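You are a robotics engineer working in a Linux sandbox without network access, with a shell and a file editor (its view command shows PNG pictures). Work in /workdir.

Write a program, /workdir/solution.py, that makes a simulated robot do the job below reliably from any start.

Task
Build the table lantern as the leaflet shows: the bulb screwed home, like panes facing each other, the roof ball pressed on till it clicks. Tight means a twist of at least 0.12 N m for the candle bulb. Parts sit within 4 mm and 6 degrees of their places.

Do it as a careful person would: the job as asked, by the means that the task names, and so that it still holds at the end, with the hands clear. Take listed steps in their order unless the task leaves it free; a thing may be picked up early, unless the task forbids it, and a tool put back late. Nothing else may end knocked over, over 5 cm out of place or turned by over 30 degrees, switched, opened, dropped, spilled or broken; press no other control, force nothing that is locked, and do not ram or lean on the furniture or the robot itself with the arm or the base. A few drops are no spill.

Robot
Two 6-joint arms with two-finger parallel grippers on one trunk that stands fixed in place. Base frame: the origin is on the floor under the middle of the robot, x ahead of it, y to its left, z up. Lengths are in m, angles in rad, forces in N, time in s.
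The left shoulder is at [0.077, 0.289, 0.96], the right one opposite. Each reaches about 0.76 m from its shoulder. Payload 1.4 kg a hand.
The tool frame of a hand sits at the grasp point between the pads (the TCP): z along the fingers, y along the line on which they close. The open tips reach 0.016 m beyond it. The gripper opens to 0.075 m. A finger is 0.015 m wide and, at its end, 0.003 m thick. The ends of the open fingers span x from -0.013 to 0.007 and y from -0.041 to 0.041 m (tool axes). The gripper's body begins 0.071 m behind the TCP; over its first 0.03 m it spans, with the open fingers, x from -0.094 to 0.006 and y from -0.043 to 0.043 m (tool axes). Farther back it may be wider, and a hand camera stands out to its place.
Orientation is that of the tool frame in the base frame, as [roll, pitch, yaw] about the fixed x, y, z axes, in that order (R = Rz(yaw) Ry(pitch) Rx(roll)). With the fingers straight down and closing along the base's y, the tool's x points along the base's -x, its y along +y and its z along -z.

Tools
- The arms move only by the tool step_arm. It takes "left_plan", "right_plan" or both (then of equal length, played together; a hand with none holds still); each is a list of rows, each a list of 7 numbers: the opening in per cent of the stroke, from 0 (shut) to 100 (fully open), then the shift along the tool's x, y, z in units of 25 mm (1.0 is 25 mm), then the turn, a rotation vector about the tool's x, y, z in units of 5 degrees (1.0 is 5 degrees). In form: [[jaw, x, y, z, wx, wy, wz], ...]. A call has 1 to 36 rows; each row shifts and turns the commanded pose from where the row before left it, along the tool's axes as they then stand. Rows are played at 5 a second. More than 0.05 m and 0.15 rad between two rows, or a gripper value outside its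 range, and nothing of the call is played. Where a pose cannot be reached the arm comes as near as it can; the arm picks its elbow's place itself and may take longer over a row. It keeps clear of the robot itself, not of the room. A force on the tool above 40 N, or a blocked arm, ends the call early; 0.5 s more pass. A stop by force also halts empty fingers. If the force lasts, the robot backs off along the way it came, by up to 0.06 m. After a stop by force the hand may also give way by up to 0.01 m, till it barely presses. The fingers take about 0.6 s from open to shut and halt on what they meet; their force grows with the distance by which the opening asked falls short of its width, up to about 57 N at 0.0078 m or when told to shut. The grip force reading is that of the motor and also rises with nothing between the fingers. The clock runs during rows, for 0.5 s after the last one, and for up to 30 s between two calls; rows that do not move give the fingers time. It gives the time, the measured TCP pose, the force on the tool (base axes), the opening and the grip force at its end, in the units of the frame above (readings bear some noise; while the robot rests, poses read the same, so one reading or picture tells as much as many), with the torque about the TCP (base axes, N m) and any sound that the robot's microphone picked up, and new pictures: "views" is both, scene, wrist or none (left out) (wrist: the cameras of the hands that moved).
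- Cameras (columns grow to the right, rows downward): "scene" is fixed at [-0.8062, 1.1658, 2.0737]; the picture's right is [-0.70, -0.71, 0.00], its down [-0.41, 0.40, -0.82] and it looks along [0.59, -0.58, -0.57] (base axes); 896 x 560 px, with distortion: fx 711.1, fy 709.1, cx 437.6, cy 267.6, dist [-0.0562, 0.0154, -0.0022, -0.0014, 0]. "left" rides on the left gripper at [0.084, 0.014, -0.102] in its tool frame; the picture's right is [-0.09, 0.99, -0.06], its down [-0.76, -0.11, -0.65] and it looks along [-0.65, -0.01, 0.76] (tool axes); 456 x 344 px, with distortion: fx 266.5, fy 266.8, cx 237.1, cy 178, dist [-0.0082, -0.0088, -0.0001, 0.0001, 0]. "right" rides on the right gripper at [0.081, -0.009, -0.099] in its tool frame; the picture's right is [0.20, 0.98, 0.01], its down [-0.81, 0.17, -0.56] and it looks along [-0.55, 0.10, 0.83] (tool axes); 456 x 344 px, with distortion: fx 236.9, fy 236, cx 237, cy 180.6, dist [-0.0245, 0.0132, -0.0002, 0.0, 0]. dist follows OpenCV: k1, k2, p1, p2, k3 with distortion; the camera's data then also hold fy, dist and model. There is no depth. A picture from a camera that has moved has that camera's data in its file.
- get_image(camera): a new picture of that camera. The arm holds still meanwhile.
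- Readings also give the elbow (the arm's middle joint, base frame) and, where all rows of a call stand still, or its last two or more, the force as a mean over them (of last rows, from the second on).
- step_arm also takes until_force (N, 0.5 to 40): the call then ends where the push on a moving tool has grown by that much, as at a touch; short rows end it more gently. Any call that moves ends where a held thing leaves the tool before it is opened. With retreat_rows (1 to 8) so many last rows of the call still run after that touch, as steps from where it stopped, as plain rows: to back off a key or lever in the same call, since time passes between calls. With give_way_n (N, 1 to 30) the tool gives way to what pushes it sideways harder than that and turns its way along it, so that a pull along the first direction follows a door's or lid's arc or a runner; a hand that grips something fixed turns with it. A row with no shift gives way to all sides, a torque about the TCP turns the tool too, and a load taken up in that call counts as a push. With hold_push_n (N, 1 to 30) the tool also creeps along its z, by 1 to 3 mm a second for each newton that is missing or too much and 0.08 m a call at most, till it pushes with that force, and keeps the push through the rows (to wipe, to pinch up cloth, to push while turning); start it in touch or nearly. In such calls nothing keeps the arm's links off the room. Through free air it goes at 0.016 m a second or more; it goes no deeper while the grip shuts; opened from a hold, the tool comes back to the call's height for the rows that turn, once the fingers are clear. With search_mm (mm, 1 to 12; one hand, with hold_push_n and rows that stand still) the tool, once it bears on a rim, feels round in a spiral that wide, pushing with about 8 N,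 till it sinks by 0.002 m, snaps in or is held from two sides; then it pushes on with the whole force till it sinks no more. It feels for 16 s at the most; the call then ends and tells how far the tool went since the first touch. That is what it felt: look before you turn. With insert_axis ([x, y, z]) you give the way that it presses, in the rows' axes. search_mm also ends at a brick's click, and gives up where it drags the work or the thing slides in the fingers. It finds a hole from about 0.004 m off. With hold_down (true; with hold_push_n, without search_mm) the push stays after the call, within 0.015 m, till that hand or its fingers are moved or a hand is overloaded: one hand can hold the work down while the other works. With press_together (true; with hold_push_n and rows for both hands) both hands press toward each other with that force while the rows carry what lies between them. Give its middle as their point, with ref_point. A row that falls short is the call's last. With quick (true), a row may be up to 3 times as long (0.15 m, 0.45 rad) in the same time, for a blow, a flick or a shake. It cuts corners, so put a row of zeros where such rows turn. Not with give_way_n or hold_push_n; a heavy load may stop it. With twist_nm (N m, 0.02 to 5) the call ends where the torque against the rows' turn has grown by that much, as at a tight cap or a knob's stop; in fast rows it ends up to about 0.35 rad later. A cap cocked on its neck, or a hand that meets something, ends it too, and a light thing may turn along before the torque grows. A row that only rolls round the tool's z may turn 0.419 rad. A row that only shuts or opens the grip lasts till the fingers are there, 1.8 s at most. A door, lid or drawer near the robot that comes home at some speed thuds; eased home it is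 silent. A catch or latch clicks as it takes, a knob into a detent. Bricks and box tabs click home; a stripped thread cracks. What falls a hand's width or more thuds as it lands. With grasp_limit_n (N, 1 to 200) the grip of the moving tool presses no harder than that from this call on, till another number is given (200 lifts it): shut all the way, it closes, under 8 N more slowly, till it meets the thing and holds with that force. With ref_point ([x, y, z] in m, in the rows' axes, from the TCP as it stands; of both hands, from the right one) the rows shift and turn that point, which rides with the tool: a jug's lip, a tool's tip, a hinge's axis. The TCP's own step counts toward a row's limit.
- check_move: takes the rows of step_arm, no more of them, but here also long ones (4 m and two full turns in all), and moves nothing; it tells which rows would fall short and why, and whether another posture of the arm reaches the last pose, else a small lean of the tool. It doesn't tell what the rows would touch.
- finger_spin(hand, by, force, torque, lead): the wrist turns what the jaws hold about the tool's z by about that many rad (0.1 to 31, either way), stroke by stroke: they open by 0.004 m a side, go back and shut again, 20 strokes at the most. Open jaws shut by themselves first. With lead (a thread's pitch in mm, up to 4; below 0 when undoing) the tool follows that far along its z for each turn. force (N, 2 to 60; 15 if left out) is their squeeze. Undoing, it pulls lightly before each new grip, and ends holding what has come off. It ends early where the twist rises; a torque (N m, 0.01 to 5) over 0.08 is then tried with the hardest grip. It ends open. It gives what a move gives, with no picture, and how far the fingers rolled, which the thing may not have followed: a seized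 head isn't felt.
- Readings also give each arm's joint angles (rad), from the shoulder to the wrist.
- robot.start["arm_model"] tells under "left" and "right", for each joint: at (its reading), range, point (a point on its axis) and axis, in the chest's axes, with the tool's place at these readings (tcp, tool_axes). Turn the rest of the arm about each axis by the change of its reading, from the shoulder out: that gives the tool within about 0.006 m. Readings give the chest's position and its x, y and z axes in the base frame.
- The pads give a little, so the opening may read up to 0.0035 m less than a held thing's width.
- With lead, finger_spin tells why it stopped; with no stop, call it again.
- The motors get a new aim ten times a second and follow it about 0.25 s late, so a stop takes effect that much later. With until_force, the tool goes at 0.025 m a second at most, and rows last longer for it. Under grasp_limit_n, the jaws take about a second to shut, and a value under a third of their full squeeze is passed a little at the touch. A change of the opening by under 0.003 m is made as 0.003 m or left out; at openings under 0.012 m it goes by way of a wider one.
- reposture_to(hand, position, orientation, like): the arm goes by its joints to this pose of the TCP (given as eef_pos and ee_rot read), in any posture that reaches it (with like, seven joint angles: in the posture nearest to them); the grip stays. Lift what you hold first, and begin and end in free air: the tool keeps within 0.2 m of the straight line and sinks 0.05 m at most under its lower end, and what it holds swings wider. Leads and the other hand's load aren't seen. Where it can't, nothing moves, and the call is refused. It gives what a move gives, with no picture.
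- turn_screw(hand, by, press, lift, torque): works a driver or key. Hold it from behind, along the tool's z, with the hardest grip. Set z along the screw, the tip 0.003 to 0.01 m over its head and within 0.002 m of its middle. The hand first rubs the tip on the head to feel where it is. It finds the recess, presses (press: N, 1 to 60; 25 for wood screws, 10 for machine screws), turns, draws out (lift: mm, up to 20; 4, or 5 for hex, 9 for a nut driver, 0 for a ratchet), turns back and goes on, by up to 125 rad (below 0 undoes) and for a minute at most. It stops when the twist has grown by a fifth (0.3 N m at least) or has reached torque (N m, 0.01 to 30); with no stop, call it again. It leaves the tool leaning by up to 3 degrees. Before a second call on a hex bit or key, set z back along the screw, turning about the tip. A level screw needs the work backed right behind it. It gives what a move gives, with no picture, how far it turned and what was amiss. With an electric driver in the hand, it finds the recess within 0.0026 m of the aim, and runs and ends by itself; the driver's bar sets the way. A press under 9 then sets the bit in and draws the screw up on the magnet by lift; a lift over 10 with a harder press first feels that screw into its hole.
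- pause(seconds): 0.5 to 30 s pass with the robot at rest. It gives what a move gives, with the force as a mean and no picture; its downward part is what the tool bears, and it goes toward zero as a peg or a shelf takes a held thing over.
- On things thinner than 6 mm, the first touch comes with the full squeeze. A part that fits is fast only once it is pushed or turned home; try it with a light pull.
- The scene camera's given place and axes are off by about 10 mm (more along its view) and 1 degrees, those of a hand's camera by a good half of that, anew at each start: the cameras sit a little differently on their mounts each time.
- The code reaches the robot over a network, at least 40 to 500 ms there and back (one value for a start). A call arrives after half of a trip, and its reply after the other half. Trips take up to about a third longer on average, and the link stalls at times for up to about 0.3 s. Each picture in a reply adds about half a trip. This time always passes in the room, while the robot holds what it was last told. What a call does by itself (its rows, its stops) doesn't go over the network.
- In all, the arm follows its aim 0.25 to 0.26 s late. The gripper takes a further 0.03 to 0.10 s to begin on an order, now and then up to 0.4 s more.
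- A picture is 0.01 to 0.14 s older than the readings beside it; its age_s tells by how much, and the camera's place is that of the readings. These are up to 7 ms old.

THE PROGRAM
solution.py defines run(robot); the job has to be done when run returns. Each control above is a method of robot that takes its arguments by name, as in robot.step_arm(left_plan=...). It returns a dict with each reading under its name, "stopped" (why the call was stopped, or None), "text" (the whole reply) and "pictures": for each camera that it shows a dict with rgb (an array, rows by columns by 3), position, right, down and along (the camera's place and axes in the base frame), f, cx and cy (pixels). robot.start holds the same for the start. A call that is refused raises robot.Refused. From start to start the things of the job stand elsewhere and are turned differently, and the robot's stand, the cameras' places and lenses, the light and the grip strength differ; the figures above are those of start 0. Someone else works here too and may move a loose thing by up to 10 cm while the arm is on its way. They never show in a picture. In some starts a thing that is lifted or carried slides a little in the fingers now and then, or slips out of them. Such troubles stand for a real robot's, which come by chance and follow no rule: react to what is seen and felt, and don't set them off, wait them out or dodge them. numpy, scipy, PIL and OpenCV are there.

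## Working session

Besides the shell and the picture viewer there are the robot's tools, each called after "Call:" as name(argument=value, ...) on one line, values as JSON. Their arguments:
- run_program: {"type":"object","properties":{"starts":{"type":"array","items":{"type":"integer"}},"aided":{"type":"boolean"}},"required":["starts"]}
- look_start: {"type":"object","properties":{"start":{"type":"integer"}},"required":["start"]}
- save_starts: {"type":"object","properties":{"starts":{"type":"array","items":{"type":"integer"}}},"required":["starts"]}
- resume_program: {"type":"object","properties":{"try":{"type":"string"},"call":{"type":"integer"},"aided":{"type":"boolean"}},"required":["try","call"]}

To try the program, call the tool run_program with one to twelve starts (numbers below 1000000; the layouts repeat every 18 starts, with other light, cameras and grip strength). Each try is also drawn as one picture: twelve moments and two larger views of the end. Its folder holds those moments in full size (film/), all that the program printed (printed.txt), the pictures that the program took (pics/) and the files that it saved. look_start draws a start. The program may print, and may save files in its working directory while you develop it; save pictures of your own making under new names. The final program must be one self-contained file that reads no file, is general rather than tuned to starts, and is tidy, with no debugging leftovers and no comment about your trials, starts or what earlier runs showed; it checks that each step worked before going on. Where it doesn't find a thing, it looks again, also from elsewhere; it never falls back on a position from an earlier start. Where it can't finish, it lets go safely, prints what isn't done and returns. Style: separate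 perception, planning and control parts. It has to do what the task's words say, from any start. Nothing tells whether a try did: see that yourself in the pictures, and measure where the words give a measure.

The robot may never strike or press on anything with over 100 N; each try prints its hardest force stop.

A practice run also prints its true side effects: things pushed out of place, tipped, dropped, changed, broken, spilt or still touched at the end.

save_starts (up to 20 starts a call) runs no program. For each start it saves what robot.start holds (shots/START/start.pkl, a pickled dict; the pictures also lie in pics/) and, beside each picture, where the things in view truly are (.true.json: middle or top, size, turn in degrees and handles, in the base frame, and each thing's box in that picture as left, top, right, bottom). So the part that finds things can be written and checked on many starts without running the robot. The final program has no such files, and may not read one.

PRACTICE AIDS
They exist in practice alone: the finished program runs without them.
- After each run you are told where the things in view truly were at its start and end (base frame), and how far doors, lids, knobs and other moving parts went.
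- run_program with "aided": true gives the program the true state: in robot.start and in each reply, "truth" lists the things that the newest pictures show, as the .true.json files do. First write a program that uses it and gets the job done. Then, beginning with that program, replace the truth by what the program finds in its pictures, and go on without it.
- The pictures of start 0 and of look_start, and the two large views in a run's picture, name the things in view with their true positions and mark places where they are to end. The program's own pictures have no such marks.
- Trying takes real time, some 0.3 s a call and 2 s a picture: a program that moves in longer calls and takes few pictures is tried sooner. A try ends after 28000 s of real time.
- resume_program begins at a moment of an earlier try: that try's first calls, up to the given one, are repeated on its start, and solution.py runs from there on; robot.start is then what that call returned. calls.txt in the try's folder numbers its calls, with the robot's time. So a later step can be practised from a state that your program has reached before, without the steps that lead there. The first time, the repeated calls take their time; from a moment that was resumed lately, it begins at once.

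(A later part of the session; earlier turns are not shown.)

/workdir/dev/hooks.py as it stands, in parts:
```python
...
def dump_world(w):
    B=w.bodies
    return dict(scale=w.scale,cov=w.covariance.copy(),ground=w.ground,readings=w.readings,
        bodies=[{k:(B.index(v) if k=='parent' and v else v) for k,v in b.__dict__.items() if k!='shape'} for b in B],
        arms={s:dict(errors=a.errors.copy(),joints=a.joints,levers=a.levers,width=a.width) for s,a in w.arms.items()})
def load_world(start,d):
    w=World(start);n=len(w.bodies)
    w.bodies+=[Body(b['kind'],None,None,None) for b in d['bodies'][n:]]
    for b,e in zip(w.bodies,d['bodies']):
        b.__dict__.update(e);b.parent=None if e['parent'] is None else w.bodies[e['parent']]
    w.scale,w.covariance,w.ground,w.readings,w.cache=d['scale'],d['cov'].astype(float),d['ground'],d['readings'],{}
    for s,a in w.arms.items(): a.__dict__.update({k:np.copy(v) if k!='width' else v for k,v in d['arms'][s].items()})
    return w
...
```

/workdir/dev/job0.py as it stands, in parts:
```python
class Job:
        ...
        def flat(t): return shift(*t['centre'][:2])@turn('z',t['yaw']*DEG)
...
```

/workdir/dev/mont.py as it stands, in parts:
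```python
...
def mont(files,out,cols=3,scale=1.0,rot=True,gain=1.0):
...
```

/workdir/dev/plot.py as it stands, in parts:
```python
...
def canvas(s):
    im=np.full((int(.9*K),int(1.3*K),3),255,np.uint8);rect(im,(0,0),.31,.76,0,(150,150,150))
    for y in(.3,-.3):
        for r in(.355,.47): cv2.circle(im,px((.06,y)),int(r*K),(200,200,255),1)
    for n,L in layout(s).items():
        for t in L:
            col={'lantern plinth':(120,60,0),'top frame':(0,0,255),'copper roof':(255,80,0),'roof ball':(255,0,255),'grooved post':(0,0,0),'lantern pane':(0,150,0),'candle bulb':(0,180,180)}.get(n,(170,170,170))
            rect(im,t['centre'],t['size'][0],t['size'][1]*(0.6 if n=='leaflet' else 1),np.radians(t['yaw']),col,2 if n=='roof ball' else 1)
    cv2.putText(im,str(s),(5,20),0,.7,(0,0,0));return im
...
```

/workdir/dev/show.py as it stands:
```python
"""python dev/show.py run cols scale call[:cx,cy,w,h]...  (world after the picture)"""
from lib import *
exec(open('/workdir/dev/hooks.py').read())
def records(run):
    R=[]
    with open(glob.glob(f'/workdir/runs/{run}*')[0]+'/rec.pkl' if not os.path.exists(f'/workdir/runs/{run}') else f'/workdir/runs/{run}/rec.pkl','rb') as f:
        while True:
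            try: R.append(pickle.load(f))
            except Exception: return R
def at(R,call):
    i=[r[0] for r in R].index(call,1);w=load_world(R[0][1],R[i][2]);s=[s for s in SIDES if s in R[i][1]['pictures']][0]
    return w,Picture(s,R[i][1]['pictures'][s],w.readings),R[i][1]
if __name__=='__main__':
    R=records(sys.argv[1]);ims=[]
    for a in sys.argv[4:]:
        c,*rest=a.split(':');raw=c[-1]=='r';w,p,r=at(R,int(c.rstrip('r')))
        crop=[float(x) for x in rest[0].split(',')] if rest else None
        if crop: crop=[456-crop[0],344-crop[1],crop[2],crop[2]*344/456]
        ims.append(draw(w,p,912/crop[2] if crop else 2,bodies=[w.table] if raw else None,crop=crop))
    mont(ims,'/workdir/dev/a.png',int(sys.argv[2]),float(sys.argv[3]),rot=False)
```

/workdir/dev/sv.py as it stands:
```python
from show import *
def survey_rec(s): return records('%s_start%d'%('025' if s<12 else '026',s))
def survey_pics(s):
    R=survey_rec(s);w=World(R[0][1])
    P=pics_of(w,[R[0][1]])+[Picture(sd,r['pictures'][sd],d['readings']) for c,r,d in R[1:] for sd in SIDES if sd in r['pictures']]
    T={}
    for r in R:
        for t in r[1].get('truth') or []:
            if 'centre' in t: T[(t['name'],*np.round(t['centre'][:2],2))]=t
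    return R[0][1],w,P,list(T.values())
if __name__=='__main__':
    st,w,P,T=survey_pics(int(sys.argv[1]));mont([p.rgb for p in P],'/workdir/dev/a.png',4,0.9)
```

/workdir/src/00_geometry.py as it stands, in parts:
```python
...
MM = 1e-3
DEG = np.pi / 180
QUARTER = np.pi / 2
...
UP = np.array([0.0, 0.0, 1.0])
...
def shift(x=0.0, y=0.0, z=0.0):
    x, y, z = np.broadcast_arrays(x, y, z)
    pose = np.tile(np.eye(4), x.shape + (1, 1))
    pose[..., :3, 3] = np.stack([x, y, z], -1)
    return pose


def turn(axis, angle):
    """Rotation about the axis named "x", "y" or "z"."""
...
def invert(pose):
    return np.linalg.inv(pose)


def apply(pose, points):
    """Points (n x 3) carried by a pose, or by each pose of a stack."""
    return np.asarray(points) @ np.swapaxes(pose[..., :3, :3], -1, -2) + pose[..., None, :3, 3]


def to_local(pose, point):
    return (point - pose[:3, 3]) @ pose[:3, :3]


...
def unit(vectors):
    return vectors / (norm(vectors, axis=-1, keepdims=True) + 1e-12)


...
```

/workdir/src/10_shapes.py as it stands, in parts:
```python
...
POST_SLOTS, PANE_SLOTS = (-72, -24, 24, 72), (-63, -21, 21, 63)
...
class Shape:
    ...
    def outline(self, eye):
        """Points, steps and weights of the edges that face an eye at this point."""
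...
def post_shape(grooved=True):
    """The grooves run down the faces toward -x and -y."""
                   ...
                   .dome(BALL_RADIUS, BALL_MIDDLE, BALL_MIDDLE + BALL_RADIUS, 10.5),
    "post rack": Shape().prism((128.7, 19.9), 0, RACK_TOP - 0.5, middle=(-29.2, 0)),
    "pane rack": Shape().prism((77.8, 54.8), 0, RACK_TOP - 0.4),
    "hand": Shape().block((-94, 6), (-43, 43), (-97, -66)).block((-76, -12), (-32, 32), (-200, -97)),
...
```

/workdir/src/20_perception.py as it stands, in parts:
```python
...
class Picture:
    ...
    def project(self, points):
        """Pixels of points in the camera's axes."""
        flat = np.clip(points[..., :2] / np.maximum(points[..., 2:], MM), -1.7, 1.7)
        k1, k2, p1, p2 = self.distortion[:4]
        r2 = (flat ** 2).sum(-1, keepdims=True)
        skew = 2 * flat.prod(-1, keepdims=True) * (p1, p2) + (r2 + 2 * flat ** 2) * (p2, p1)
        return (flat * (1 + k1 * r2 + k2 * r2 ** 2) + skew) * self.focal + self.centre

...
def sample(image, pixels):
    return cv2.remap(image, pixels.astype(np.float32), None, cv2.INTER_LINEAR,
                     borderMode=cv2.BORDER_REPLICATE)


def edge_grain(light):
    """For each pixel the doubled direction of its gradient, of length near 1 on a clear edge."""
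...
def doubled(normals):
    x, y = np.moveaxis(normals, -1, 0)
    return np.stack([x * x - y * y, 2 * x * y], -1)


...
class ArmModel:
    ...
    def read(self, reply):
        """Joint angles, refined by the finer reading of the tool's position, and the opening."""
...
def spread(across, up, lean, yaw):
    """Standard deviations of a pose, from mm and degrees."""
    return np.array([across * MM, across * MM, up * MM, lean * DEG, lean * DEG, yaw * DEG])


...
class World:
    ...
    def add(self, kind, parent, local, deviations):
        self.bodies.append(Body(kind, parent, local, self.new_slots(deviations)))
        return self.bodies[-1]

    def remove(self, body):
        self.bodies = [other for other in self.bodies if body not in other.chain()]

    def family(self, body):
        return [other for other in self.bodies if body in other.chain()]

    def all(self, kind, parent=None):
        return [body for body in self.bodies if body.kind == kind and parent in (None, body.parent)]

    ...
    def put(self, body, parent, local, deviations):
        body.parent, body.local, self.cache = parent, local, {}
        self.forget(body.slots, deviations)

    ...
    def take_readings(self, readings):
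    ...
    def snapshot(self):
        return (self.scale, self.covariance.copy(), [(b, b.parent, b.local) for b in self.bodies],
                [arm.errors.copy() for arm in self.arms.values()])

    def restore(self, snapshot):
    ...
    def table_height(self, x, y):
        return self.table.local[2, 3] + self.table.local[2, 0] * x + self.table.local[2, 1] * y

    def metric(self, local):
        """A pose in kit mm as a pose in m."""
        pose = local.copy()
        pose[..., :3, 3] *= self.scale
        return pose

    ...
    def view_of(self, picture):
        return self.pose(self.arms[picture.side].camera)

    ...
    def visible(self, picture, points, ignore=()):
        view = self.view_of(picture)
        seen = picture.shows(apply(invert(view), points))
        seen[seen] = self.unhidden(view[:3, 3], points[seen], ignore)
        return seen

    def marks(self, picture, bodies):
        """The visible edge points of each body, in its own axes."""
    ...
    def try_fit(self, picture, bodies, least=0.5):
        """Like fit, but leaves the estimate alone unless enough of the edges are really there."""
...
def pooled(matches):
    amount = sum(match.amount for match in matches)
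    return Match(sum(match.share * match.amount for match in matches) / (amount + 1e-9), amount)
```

```bash
cd /workdir && cat > src/25_search.py <<'E'


class Search:
    """Finds things on the table in a set of pictures, by their edges as seen from above."""

    CELL, ORIGIN, SHAPE = 3 * MM, np.array([0.06, -0.69]), (248, 420)

    def __init__(self, world, pictures):
        self.world, self.pictures = world, pictures
        self.spots = np.dstack(np.indices(self.SHAPE)) * self.CELL + self.ORIGIN

    def each(self, pictures=None):
        """The pictures, with the arms set back to where they were for each."""
        now = self.world.readings
        for picture in pictures or self.pictures:
            self.world.take_readings(picture.readings)
            yield picture
        self.world.take_readings(now)

    def plane(self, level):
        return np.dstack([self.spots, self.world.table_height(*self.spots.T).T + level])

    def from_above(self, level, ignore=()):
        """Each picture laid flat at a level above the table, and what it shows of that level."""
        points = self.plane(level)
        coarse = points[2::4, 2::4]
        for picture in self.each():
            view = self.world.view_of(picture)
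            seen = self.world.visible(picture, coarse.reshape(-1, 3), ignore).reshape(coarse.shape[:2])
            seen &= unit(view[:3, 3] - coarse)[..., 2] > 0.4
            pixels = picture.project(apply(invert(view), points).astype(np.float32))
            yield sample(picture.light, pixels), np.kron(seen, np.ones((4, 4), np.float32))

    def grain_at(self, level, ignore):
        grains, seen = zip(*((edge_grain(light) * seen[..., None], seen)
                             for light, seen in self.from_above(level, ignore)))
        return sum(grains) / (sum(seen) + 0.5)[..., None]

    def places(self, body, rest=np.eye(4), period=QUARTER, sizes=(1,), count=3):
        """The likeliest poses of a body that lies as in rest, but for its place and yaw."""
        world, rest, rows = self.world, self.world.metric(rest), []
        for part in [body] + world.all("post", body):
            pose = rest @ invert(world.pose(body)) @ world.pose(part)
            points, steps, weights = part.shape.outline(to_local(pose, 100 * UP) / world.scale)
            rows.append(np.c_[apply(pose, points * world.scale), unit(steps) @ pose[:3, :3].T, weights])
        rows = np.concatenate(rows)
        levels = np.round(rows[:, 2] / (8 * MM))
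        layers = [rows[(levels == level) & (abs(rows[:, 5]) < 0.2)] for level in np.unique(levels)]
        layers = [layer for layer in layers if len(layer) > 8]
        grains = [self.grain_at(layer[:, 2].mean(), world.family(body)) for layer in layers]
        reach = int(norm(rows[:, :2], axis=1).max() * max(sizes) / self.CELL) + 2
        grains = [cv2.copyMakeBorder(grain, *[reach] * 4, cv2.BORDER_CONSTANT) for grain in grains]
        best, yaws = np.zeros(self.SHAPE), np.zeros(self.SHAPE)
        for size, yaw in itertools.product(sizes, np.arange(0, period, 2.5 / reach)):
            score, swing = 0, turn("z", yaw)[:2, :2].T
            for layer, grain in zip(layers, grains):
                template = np.zeros((2 * reach + 1, 2 * reach + 1, 2), np.float32)
                cells = np.round(layer[:, :2] @ swing * size / self.CELL).astype(int) + reach
                np.add.at(template, tuple(cells.T), doubled(layer[:, 3:5] @ swing * (1, -1)) * layer[:, 6:])
                score = score + cv2.matchTemplate(grain, template, cv2.TM_CCORR)
            yaws[score > best] = yaw
            best = np.maximum(best, score)
        peaks = np.argwhere(best >= np.maximum(cv2.dilate(best, np.ones((9, 9))), 1e-3))
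        peaks = sorted(map(tuple, peaks), key=lambda cell: -best[cell])[:count]
        self.scores=[best[c]/rows[:,6].sum() for c in peaks]
        return [shift(*self.spots[cell]) @ turn("z", yaws[cell]) @ rest for cell in peaks]

    def fit(self, bodies, most=None):
        """Fits bodies to the pictures, beginning with those that show most of them."""
        world = self.world
        amounts = {picture: sum(len(mark.points) for mark in world.marks(picture, bodies))
                   / norm((world.view_of(picture) - world.pose(bodies[0]))[:3, 3])
                   for picture in self.each()}
        order = sorted(self.pictures, key=amounts.get, reverse=True)[:most]
        return pooled([match for picture in self.each(order)
                       for match in world.try_fit(picture, bodies).values()])

    def choose(self, body, poses, deviations, least=0.6, most=4):
        """Puts a body in the one of these poses that the pictures bear out best, if any is."""
        before = best = self.world.snapshot()
        evidence = 0
        for pose in poses:
            self.world.put(body, body.parent, pose, deviations)
            match = self.fit([body], most)
            self.log.append(match)
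            if match.share > least and (match.share - 0.75 * least) * match.amount > evidence:
                best, evidence = self.world.snapshot(), (match.share - 0.75 * least) * match.amount
            self.world.restore(before)
        self.world.restore(best)
        return evidence
    log=[]
E
cat > dev/t10.py <<'E'
from sv import *
AWAY=shift(z=-1)
def L(): 
    s=' '.join('%.2f/%d'%m for m in Search.log);Search.log.clear();return s
for s in map(int,sys.argv[1:]):
    st,w,P,T=survey_pics(s);t0=time.time();P=[P[i] for i in (2,3,9,10,8,15,13,6,4,11)]
    S=Search(w,P)
    for p in S.each(): w.try_fit(p,w.arms[p.side].fingers)
    B={k:w.add(k,w.table,AWAY,spread(30,0,0,3)) for k in ('frame','plinth','roof','post rack','pane rack')}
    for x in POST_SLOTS: w.add('post',B['post rack'],shift(x,0,6),spread(.4,.3,.3,1)).shape=post_shape(False)
    for p,k in itertools.product(P,('frame','plinth')):
        one=Search(w,[p]);snap=w.snapshot()
        if one.choose(B[k],one.places(B[k],sizes=(0.91,1,1.09),count=1),spread(30,0,0,3),0.75)>30:
            m=S.fit([B[k]]);print(s,'anchor',k,P.index(p),L(),'%.2f/%d'%m,'%.0fs'%(time.time()-t0))
            if m.share>0.7: break
        w.restore(snap)
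    for k,b in B.items():
        if b.local[2,3]<-0.5:
            S.choose(b,S.places(b,period={'post rack':2*np.pi,'pane rack':np.pi}.get(k,QUARTER)),spread(4,0,0,2),0.5);print('   ',k,np.array(S.scores),L(),'%.0fs'%(time.time()-t0))
    e=[B[k].local[:2,3]-np.mean([t['centre'][:2] for t in T if t['name']==n],0) for k,n in zip(B,('top frame','lantern plinth','copper roof','grooved post','lantern pane'))]
    print('   err',np.round(norm(e-np.median(e,0),axis=1)*1e3,1))
    pickle.dump(dump_world(w),open(f'/tmp/w{s}.pkl','wb'))
E
cd dev; (python t10.py 0 1 2 8 > /tmp/a.txt 2>&1 & python t10.py 9 10 11 12  > /tmp/b.txt 2>&1; wait); cat /tmp/a.txt /tmp/b.txt
```

```text
0 anchor frame 0 0.95/142 0.87/1303 2s
    plinth [0.34 0.14 0.13] 0.84/566 0.40/608 0.42/529 3s
    roof [0.31 0.13 0.12] 0.81/513 0.51/387 0.42/439 5s
    post rack [0.21 0.21 0.2 ] 0.52/126 0.51/139 0.35/169 8s
    pane rack [0.34 0.32 0.3 ] 0.68/299 0.53/328 0.53/336 9s
   err [  1.1   2.1   1.8 220.5   0.9]
1 anchor frame 0 0.98/128 0.86/1278 2s
    plinth [0.36 0.14 0.13] 0.95/612 0.29/456 0.37/566 3s
    roof [0.27 0.12 0.12] 0.89/458 0.36/439 0.30/470 5s
    post rack [0.17 0.16 0.15] 0.82/301 0.39/245 0.39/257 9s
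    pane rack [0.28 0.27 0.27] 0.46/324 0.72/316 0.43/276 10s
   err [0.1 0.6 0.9 1.  2.3]
2 anchor frame 0 0.81/131 0.85/1168 2s
    plinth [0.37 0.15 0.14] 0.96/536 0.48/509 0.20/626 3s
    roof [0.29 0.16 0.16] 0.83/393 0.30/404 0.39/366 5s
    post rack [0.16 0.16 0.16] 0.37/140 0.38/145 0.49/177 10s
    pane rack [0.34 0.28 0.27] 0.33/345 0.45/295 0.46/109 11s
   err [  1.1   1.6   0.8 497.1 586.4]
8 anchor plinth 1 0.41/104 0.21/214 0.38/170 0.83/149 0.84/1184 7s
    frame [0.19 0.14 0.14] 0.75/492 0.45/530 0.40/216 8s
    roof [0.15 0.11 0.1 ] 0.71/161 0.36/293 0.12/464 10s
    post rack [0.18 0.18 0.18] 0.29/194 0.32/178 0.25/214 14s
    pane rack [0.24 0.24 0.23] 0.36/226 0.41/206 0.61/154 15s
   err [  0.    1.1   0.5 407.2  11.6]
9 anchor frame 0 0.96/160 0.96/958 2s
    plinth [0.36 0.15 0.15] 0.90/620 0.34/761 0.32/675 3s
    roof [0.31 0.15 0.12] 0.78/476 0.31/488 0.36/395 5s
    post rack [0.19 0.19 0.16] 0.88/208 0.87/198 0.42/261 9s
    pane rack [0.42 0.3  0.27] 0.50/331 0.47/319 0.39/320 10s
   err [  0.3   0.5   1.5   1.8 311.4]
10 anchor frame 1 0.53/151 0.47/132 0.99/94 0.97/795 5s
    plinth [0.39 0.16 0.15] 0.92/507 0.35/552 0.53/514 6s
    roof [0.35 0.15 0.13] 0.87/486 0.29/527 0.32/344 8s
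    post rack [0.18 0.18 0.17] 0.94/216 0.88/206 0.80/211 12s
    pane rack [0.32 0.28 0.27] 0.47/253 0.46/324 0.61/321 13s
   err [0.4 1.7 1.2 0.2 1.4]
11 anchor frame 0 0.99/109 0.81/975 2s
    plinth [0.38 0.15 0.14] 0.87/580 0.28/553 0.29/385 3s
    roof [0.26 0.14 0.12] 0.84/391 0.42/403 0.26/380 5s
    post rack [0.16 0.14 0.14] 0.50/172 0.48/154 0.32/218 9s
    pane rack [0.28 0.27 0.26] 0.42/274 0.46/167 0.66/254 10s
   err [  0.1   1.2   1.2 247.    0.8]
12 anchor frame 0 0.99/124 0.88/1175 2s
    plinth [0.45 0.16 0.16] 0.94/697 0.36/736 0.30/354 3s
    roof [0.28 0.13 0.13] 0.69/468 0.26/491 0.22/466 5s
    post rack [0.22 0.2  0.2 ] 0.93/274 0.91/274 0.91/273 10s
    pane rack [0.31 0.3  0.29] 0.47/148 0.63/148 0.75/297 11s
   err [0.9 3.4 3.5 5.4 3.1]
```

```bash
cd /workdir && python - <<'E'
p='/workdir/src/25_search.py';s=open(p).read()
a=s.index("        world, rest, rows = self");b=s.index("        rows = np.concatenate(rows)")
s=s[:a]+'''        world, rest, rows = self.world, self.world.metric(rest), []
        for part in world.family(body):
            for lean in np.arange(-5, 6) * DEG if part.kind == "pane" and part is not body else [0]:
                pose = rest @ invert(world.pose(body)) @ world.pose(part) @ turn("x", lean)
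                points, steps, weights = part.shape.outline(to_local(pose, 100 * UP) / world.scale)
                rows.append(np.c_[apply(pose, points * world.scale), unit(steps) @ pose[:3, :3].T, weights])
'''+s[b:]
s=s.replace("score, swing = 0,","score, swing = 1,").replace("score = score + cv2.matchTemplate(grain, template, cv2.TM_CCORR)","score *= np.maximum(cv2.matchTemplate(grain, template, cv2.TM_CCORR) / len(layer), 0) + 0.03")
s=s.replace("np.ones((9, 9))), 1e-3))","np.ones((9, 9))), 1.1 * best.min()))").replace("best[c]/rows[:,6].sum()","best[c]**(1/len(layers))").replace("match = self.fit([body], most)","match = self.fit(self.world.family(body), most)")
s=s.replace("        grains = [self.grain_at","        self.lv=[(round(l[:,2].mean()*1e3),len(l)) for l in layers]\n        grains = [self.grain_at")
open(p,'w').write(s)
E
sed -i "s/print('   ',k,np.array(S.scores)/print('   ',k,S.lv if s in (0,9) else '',np.array(S.scores)/" dev/t10.py
cd dev; (python t10.py 0 1 2 8 > /tmp/a.txt 2>&1 & python t10.py 9 10 11 12  > /tmp/b.txt 2>&1; wait); cat /tmp/a.txt /tmp/b.txt | grep -v anchor
```

```text
    plinth [(30, 224), (57, 34)] [0.42 0.17 0.15] 0.84/566 0.30/774 0.27/549 3s
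    roof [(8, 120), (36, 28), (51, 28)] [0.23 0.13 0.11] 0.79/513 0.36/499 0.34/497 5s
    post rack [(23, 146), (136, 88), (146, 32)] [0.13 0.13 0.13] 0.21/606 0.22/662 0.19/679 9s
    pane rack [(23, 130)] [0.37 0.36 0.33] 0.67/300 0.53/331 0.57/336 10s
   err [  0.    2.2   2.2 404.9   0.9]
    plinth  [0.47 0.15 0.15] 0.95/612 0.30/673 0.38/454 3s
    roof  [0.21 0.11 0.11] 0.89/458 0.34/463 0.27/518 5s
    post rack  [0.15 0.14 0.14] 0.21/818 0.21/911 0.16/1023 10s
    pane rack  [0.31 0.3  0.3 ] 0.46/324 0.74/316 0.36/279 11s
   err [  0.    0.6   0.8 427.    2.5]
    plinth  [0.48 0.16 0.14] 0.95/540 0.36/562 0.34/755 3s
    roof  [0.2  0.12 0.11] 0.82/394 0.29/419 0.39/423 5s
    post rack  [0.11 0.11 0.11] 0.22/1026 0.29/1216 0.25/1233 10s
    pane rack  [0.38 0.34 0.32] 0.47/323 0.42/99 0.44/251 11s
   err [  3.    4.1   0.  499.9 592.5]
    frame  [0.16 0.13 0.13] 0.75/492 0.40/216 0.45/530 8s
    roof  [0.16 0.11 0.1 ] 0.71/161 0.27/208 0.13/246 10s
    post rack  [0.11 0.11 0.11] 0.16/961 0.75/1263 0.12/816 14s
    pane rack  [0.28 0.27 0.26] 0.40/206 0.37/226 0.63/155 15s
   err [ 0.4  1.6  0.5  0.5 12.1]
    plinth [(34, 224), (64, 34)] [0.47 0.18 0.17] 0.90/620 0.33/764 0.35/744 3s
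    roof [(9, 120), (40, 28), (57, 28)] [0.26 0.14 0.12] 0.78/476 0.42/330 0.18/471 5s
    post rack [(25, 146), (151, 88), (162, 32)] [0.11 0.11 0.11] 0.78/923 0.87/869 0.19/982 10s
    pane rack [(25, 130)] [0.45 0.32 0.3 ] 0.55/331 0.47/320 0.39/326 11s
   err [  0.3   0.2   1.1   1.  310.7]
    plinth  [0.47 0.23 0.16] 0.93/508 0.34/786 0.29/178 6s
    roof  [0.28 0.12 0.12] 0.86/487 0.26/472 0.30/526 8s
    post rack  [0.15 0.14 0.13] 0.46/846 0.55/863 0.57/784 13s
    pane rack  [0.35 0.31 0.3 ] 0.55/247 0.48/334 0.62/320 14s
   err [ 1.1  1.1  1.5 18.2  0.6]
    plinth  [0.46 0.16 0.14] 0.87/580 0.37/612 0.23/451 3s
    roof  [0.19 0.11 0.11] 0.84/391 0.34/366 0.24/458 5s
    post rack  [0.11 0.11 0.11] 0.20/675 0.23/769 0.24/887 9s
    pane rack  [0.31 0.31 0.3 ] 0.46/167 0.45/274 0.38/196 10s
   err [  1.4   0.    1.5 528.5 618.6]
    plinth  [0.55 0.17 0.15] 0.94/697 0.29/685 0.33/692 3s
    roof  [0.22 0.12 0.11] 0.69/468 0.22/466 0.19/464 5s
    post rack  [0.14 0.13 0.13] 0.53/1093 0.75/1111 0.52/1008 11s
    pane rack  [0.34 0.34 0.32] 0.58/135 0.46/147 0.75/297 11s
   err [1.6 4.2 4.7 7.5 3.9]
```

```bash
cd /workdir/dev && cat > t12.py <<'E'
from sv import *
ims=[]
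for s in (2,11):
    st,w,P,T=survey_pics(s);P=[P[i] for i in (2,3,9,10,8,15,13,6,4,11)]
    w=load_world(st,pickle.load(open(f'/tmp/w{s}.pkl','rb')))
    for k in ('post rack','pane rack'): w.remove(w.one(k))
    S=Search(w,P)
    for lv in (24,80,121,141):
        L,V=zip(*S.from_above(lv*w.scale));c=sum(l**(1/2.2)*100*v[...,None] for l,v in zip(L,V))/(sum(V)+1e-3)[...,None]
        g=S.grain_at(lv*w.scale,());ims+=[np.clip(c*1.3,0,255).astype(np.uint8),np.clip(np.dstack([norm(g,axis=2)]*3)*600,0,255).astype(np.uint8)]
mont(ims,'a.png',4,1)
E
python t12.py
```

```text
(no output)
```

View /workdir/dev/a.png

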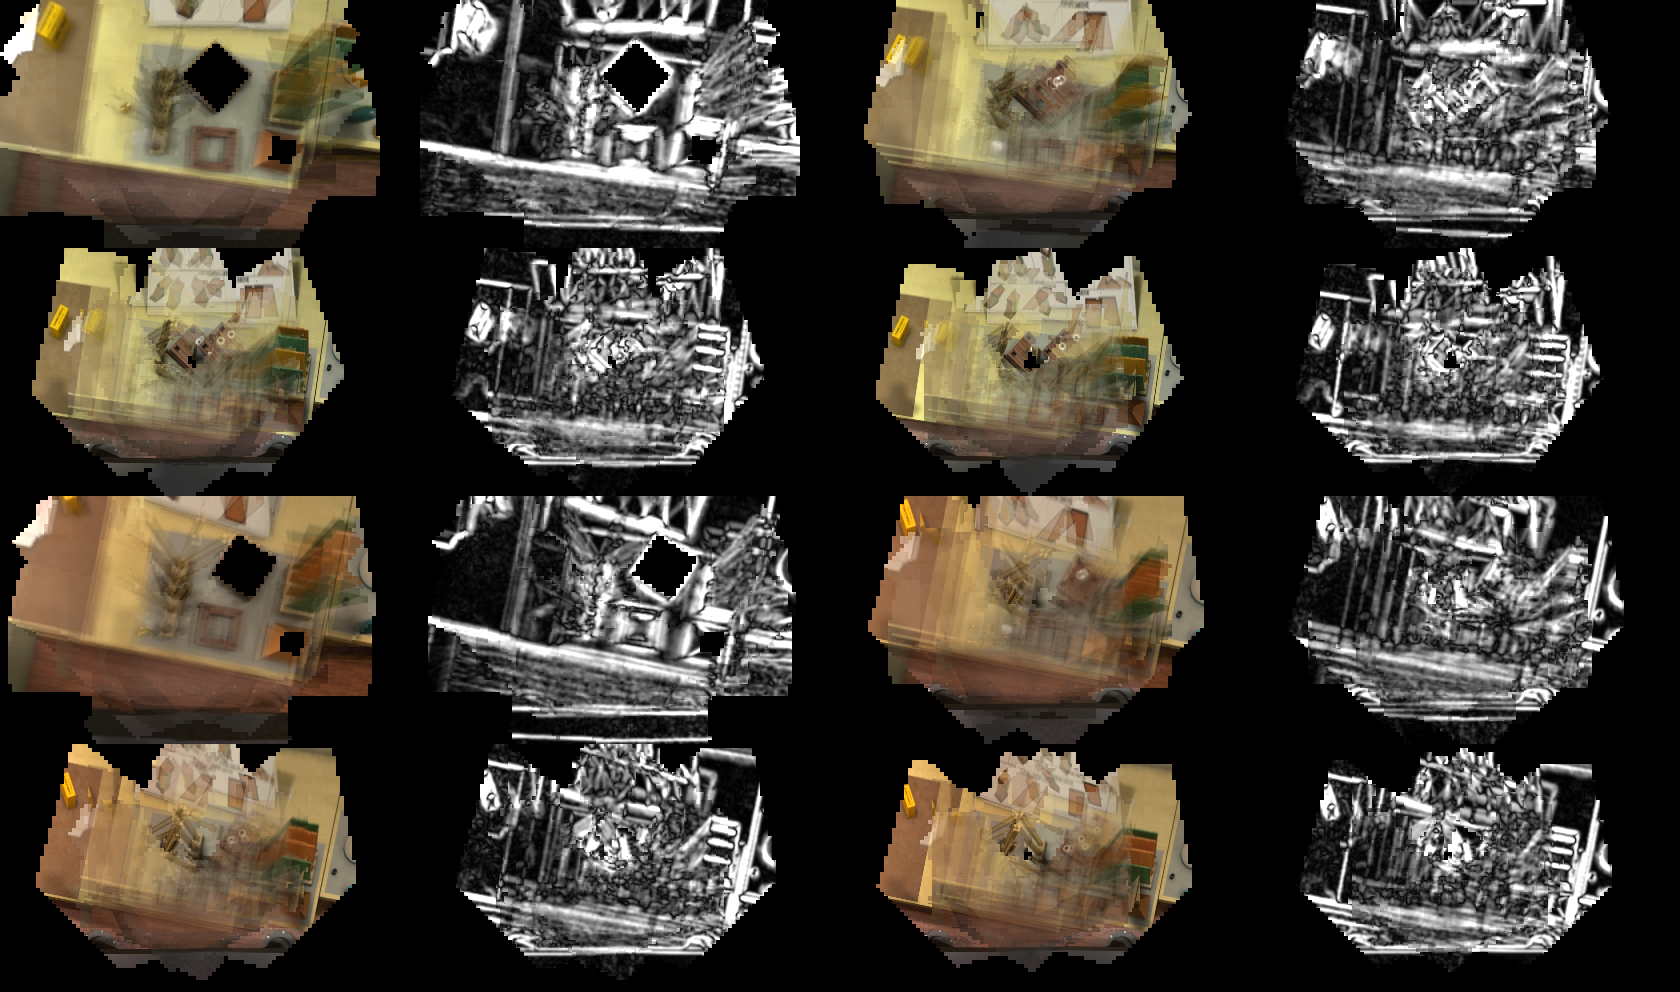

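```bash
cd /workdir && python - <<'E'
p='/workdir/src/25_search.py';s=open(p).read()
a=s.index("    def from_above(");b=s.index("    def fit(")
s=s[:a]+'''    def from_above(self, levels, feature, ignore=()):
        """The mean of a feature over the pictures, each laid flat at levels above the table."""
        total, count = 0, 0.7 * len(levels)
        planes = [self.plane(level) for level in levels]
        for picture in self.each():
            view = self.world.view_of(picture)
            for points in planes:
                coarse = points[2::4, 2::4]
                seen = self.world.visible(picture, coarse.reshape(-1, 3), ignore)
                seen = seen.reshape(coarse.shape[:2]) & (unit(view[:3, 3] - coarse)[..., 2] > 0.35)
                seen = np.kron(seen, np.ones((4, 4), np.float32))[..., None]
                pixels = picture.project(apply(invert(view), points).astype(np.float32))
                total = total + seen * feature(sample(picture.light, pixels), self.spots - view[:2, 3])
                count = count + seen
        return (total / count).astype(np.float32)

    def cues(self, body, rest):
        """Pairs of a map and of template rows (x, y, direction) for level and for upright edges."""
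        world, family, rows = self.world, self.world.family(body), []
        for part in family:
            pose = rest @ invert(world.pose(body)) @ world.pose(part)
            points, steps, _ = part.shape.outline(to_local(pose, np.array([8, 8, 100])) / world.scale)
            if part is not body and part.kind == "pane":
                points = points + np.outer(points[:, 2] * np.sin(np.arange(len(points))), (0, 0.09, 0))
            rows.append(np.c_[apply(pose, points * world.scale), unit(steps) @ pose[:3, :3].T])
        rows = np.concatenate(rows)
        cues, levels = [], np.round(rows[:, 2] / (8 * MM))
        for level in np.unique(levels):
            layer = rows[(levels == level) & (abs(rows[:, 5]) < 0.2)]
            if len(layer) > 0.12 * len(rows):
                grain = self.from_above([layer[:, 2].mean()], lambda light, _: edge_grain(light), family)
                cues.append((grain, layer))
        layer = rows[abs(rows[:, 5]) > 0.9]
        if len(layer) > 0.4 * len(rows):
            cues.append((self.from_above(np.quantile(layer[:, 2], (0.3, 0.5, 0.7, 0.9)),
                                         upright_grain, family), layer))
        self.lv=[(round(l[:,2].mean()*1e3),len(l)) for _,l in cues],len(rows)
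        return cues

    def places(self, body, rest=np.eye(4), period=QUARTER, sizes=(1,), count=3):
        """The likeliest poses of a body that lies as in rest, but for its place and yaw."""
        cues = self.cues(body, rest)
        reach = int(max(norm(rows[:, :2], axis=1).max() for _, rows in cues) * 1.1 / self.CELL) + 2
        cues = [(np.pad(grain, [(reach, reach)] * 2 + [(0, 0)]), rows) for grain, rows in cues]
        best, yaws = np.zeros(self.SHAPE), np.zeros(self.SHAPE)
        for size, yaw in itertools.product(sizes, np.arange(0, period, 2.5 / reach)):
            score, swing = 1, turn("z", yaw)[:2, :2].T
            for grain, rows in cues:
                template = np.zeros((2 * reach + 1, 2 * reach + 1, grain.shape[2]), np.float32)
                cells = np.round(rows[:, :2] @ swing * size / self.CELL).astype(int) + reach
                np.add.at(template, tuple(cells.T),
                          doubled(rows[:, 3:5] @ swing * (1, -1)) if grain.shape[2] == 2 else 1)
                score *= np.clip(cv2.matchTemplate(grain, template / len(rows), cv2.TM_CCORR), 0.02, 1)
            yaws[score > best] = yaw
            best = np.maximum(best, score)
        peaks = np.argwhere(best >= np.maximum(cv2.dilate(best, np.ones((9, 9))), 1.1 * best.min()))
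        peaks = sorted(map(tuple, peaks), key=lambda cell: -best[cell])[:count]
        self.scores=[best[c]**(1/len(cues)) for c in peaks];self.last=cues,best
        return [shift(*self.spots[cell]) @ turn("z", yaws[cell]) @ rest for cell in peaks]

'''+s[b:]
s='''

def upright_grain(light, outward):
    """How clearly edges run straight away from the camera, as upright ones do when laid flat."""
    return (edge_grain(light) * doubled(unit(outward) * (1, -1))).sum(2, keepdims=True)
'''+s
open(p,'w').write(s)
p='/workdir/dev/t10.py';s=open(p).read()
s=s.replace("    for p,k in","    for x in PANE_SLOTS: w.add('pane',B['pane rack'],shift(x,0,5)@turn('z',-QUARTER),np.array([.5*MM,.7*MM,.3*MM,3*DEG,.1*DEG,.5*DEG]))\n    for p,k in")
open(p,'w').write(s)
E
cd dev; (python t10.py 0 1 2 8 > /tmp/a.txt 2>&1 & python t10.py 9 10 11 12  > /tmp/b.txt 2>&1; wait); cat /tmp/a.txt /tmp/b.txt | grep -v "anchor\|plinth  \|roof  "
```

```text
    plinth ([(0, 72), (30, 228)], 371) [0.3  0.24 0.21] 0.84/566 0.35/821 0.28/713 4s
    roof ([(8, 180)], 319) [0.59 0.35 0.33] 0.80/513 0.44/350 0.39/152 5s
    post rack ([(23, 146), (68, 411)], 782) [0.36 0.3  0.29] 0.91/1282 0.73/1205 0.20/560 8s
    pane rack ([(23, 130), (116, 200), (58, 363)], 858) [0.3  0.21 0.18] 0.78/975 0.67/1011 0.47/997 11s
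   err [1.2 2.4 2.6 4.5 2.3]
    post rack  [0.32 0.28 0.26] 0.88/1111 0.69/1191 0.48/1043 8s
    pane rack  [0.26 0.17 0.16] 0.86/973 0.62/1002 0.58/976 11s
   err [0.2 0.6 1.3 1.1 1.9]
    post rack  [0.32 0.29 0.28] 0.79/757 0.38/402 0.35/279 8s
    pane rack  [0.29 0.21 0.17] 0.80/928 0.63/899 0.47/904 11s
   err [0.  1.3 0.5 0.7 1.8]
    frame  [0.21 0.18 0.16] 0.75/492 0.32/191 0.33/201 12s
    post rack  [0.27 0.24 0.22] 0.75/1264 0.61/1331 0.54/1274 16s
    pane rack  [0.14 0.14 0.14] 0.32/691 0.24/720 0.27/723 20s
   err [  1.4   0.  570.8   2.1 710.3]
    plinth ([(0, 72), (34, 226)], 371) [0.3  0.22 0.22] 0.90/620 0.32/714 0.37/754 4s
    roof ([(8, 180)], 319) [0.54 0.34 0.33] 0.79/476 0.46/379 0.26/184 4s
    post rack ([(25, 146), (76, 411)], 782) [0.37 0.33 0.27] 0.87/872 0.78/917 0.72/621 8s
    pane rack ([(25, 130), (129, 200), (65, 363)], 858) [0.27 0.19 0.16] 0.81/1142 0.61/1135 0.61/1124 12s
   err [0.3 0.1 1.7 1.1 2.2]
    post rack  [0.36 0.33 0.25] 0.88/833 0.72/902 0.32/729 11s
    pane rack  [0.27 0.19 0.17] 0.70/1041 0.57/1054 0.63/1010 14s
   err [0.4 1.7 1.3 0.5 1.2]
    post rack  [0.27 0.26 0.26] 0.75/680 0.33/485 0.41/379 8s
    pane rack  [0.28 0.23 0.16] 0.75/821 0.51/784 0.47/803 11s
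   err [0.4 0.9 0.8 1.7 0.3]
    post rack  [0.39 0.37 0.3 ] 0.89/1104 0.75/1075 0.60/941 9s
    pane rack  [0.28 0.22 0.15] 0.69/1033 0.65/1103 0.53/1069 12s
   err [1.  3.7 3.6 5.6 3.7]
```

```bash
cd /workdir && python - <<'E'
p='/workdir/src/25_search.py';s=open(p).read()
s=s.replace("points, steps, _ = part.shape.outline(to_local(pose, np.array([8, 8, 100])) / world.scale)","points, steps, weights = part.shape.outline(to_local(pose, (8, 8, 100)) / world.scale)")
s=s.replace("unit(steps) @ pose[:3, :3].T])\n        rows = np.concatenate(rows)\n        cues","unit(steps) @ pose[:3, :3].T]\n                        [weights > 0.5])\n        rows = np.concatenate(rows)\n        upright = rows[abs(rows[:, 5]) > 0.9]\n        cues")
s=s.replace("if len(layer) > 0.12 * len(rows):","if len(layer) > 24 + 0.2 * len(upright):")
s=s.replace("""        layer = rows[abs(rows[:, 5]) > 0.9]
        if len(layer) > 0.4 * len(rows):
            cues.append((self.from_above(np.quantile(layer[:, 2], (0.3, 0.5, 0.7, 0.9)),
                                         upright_grain, family), layer))
""","""        if len(upright) > 0.4 * len(rows):
            heights = np.quantile(upright[:, 2], (0.3, 0.5, 0.7, 0.9))
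            cues.append((self.from_above(heights, upright_grain, family), upright))
""")
open(p,'w').write(s)
E
cd dev; sed -i 's/(2,3,9,10,8,15,13,6,4,11)/(2,3,9,10,8,15,13,6,4,11,5,12,7,14,0,1)/' t10.py; (python t10.py 0 1 2 3 4 5 6 7 8 > /tmp/a.txt 2>&1 & python t10.py 9 10 11 12 13 14 15 16 17 > /tmp/b.txt 2>&1; wait); cat /tmp/a.txt /tmp/b.txt | grep "err\|Error"
cat > t12.py <<'E'
from sv import *
ims=[]
for s in range(18):
    st,w,P,T=survey_pics(s)
    w=load_world(st,pickle.load(open(f'/tmp/w{s}.pkl','rb')));S=Search(w,P)
    g=lambda n:np.array([t for t in T if t['name']==n][0]['centre'])
    b=g('roof ball');b[:2]+=w.one('plinth').local[:2,3]-g('lantern plinth')[:2];b[2]=w.table_height(*b[:2])+0.01;row=[]
    for p in S.each():
        if w.visible(p,b[None])[0]:
            c=apply(invert(w.view_of(p)),[b]);row.append((norm(c),cv2.resize(cv2.getRectSubPix(p.rgb,(44,44),tuple(p.project(c)[0])),None,fx=2.5,fy=2.5,interpolation=cv2.INTER_CUBIC)))
    row=[r[1] for r in sorted(row,key=lambda r:r[0])];ims+=(row+[np.zeros((110,110,3),np.uint8)]*7)[:7]
mont(ims,'a.png',14,1)
E
python t12.py
```

```text
   err [0.5 3.1 3.1 6.  2.9]
   err [0.5 0.8 1.3 1.8 5. ]
   err [0.6 0.7 0.8 0.  0.5]
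   err [0.  2.3 2.3 1.  1.9]
   err [0.6 0.  1.4 0.4 2. ]
   err [3.5 0.9 6.6 3.3 6. ]
   err [1.6 1.5 4.3 2.  2.7]
   err [3.6 2.5 5.8 3.2 5.2]
   err [0.5 1.3 2.5 0.3 1.9]
   err [0.6 0.5 2.5 0.7 1.4]
   err [0.1 1.5 1.9 0.6 1. ]
   err [1.3 1.8 3.5 2.8 3.2]
   err [2.1 4.9 2.1 5.3 2.7]
   err [1.1 3.2 5.3 3.1 4.3]
   err [0.9 2.2 3.  1.2 5.1]
   err [1.6 3.1 4.2 2.6 5.8]
   err [3.9 1.3 5.3 6.1 1.6]
   err [1.4 0.6 3.7 1.8 1.6]
```

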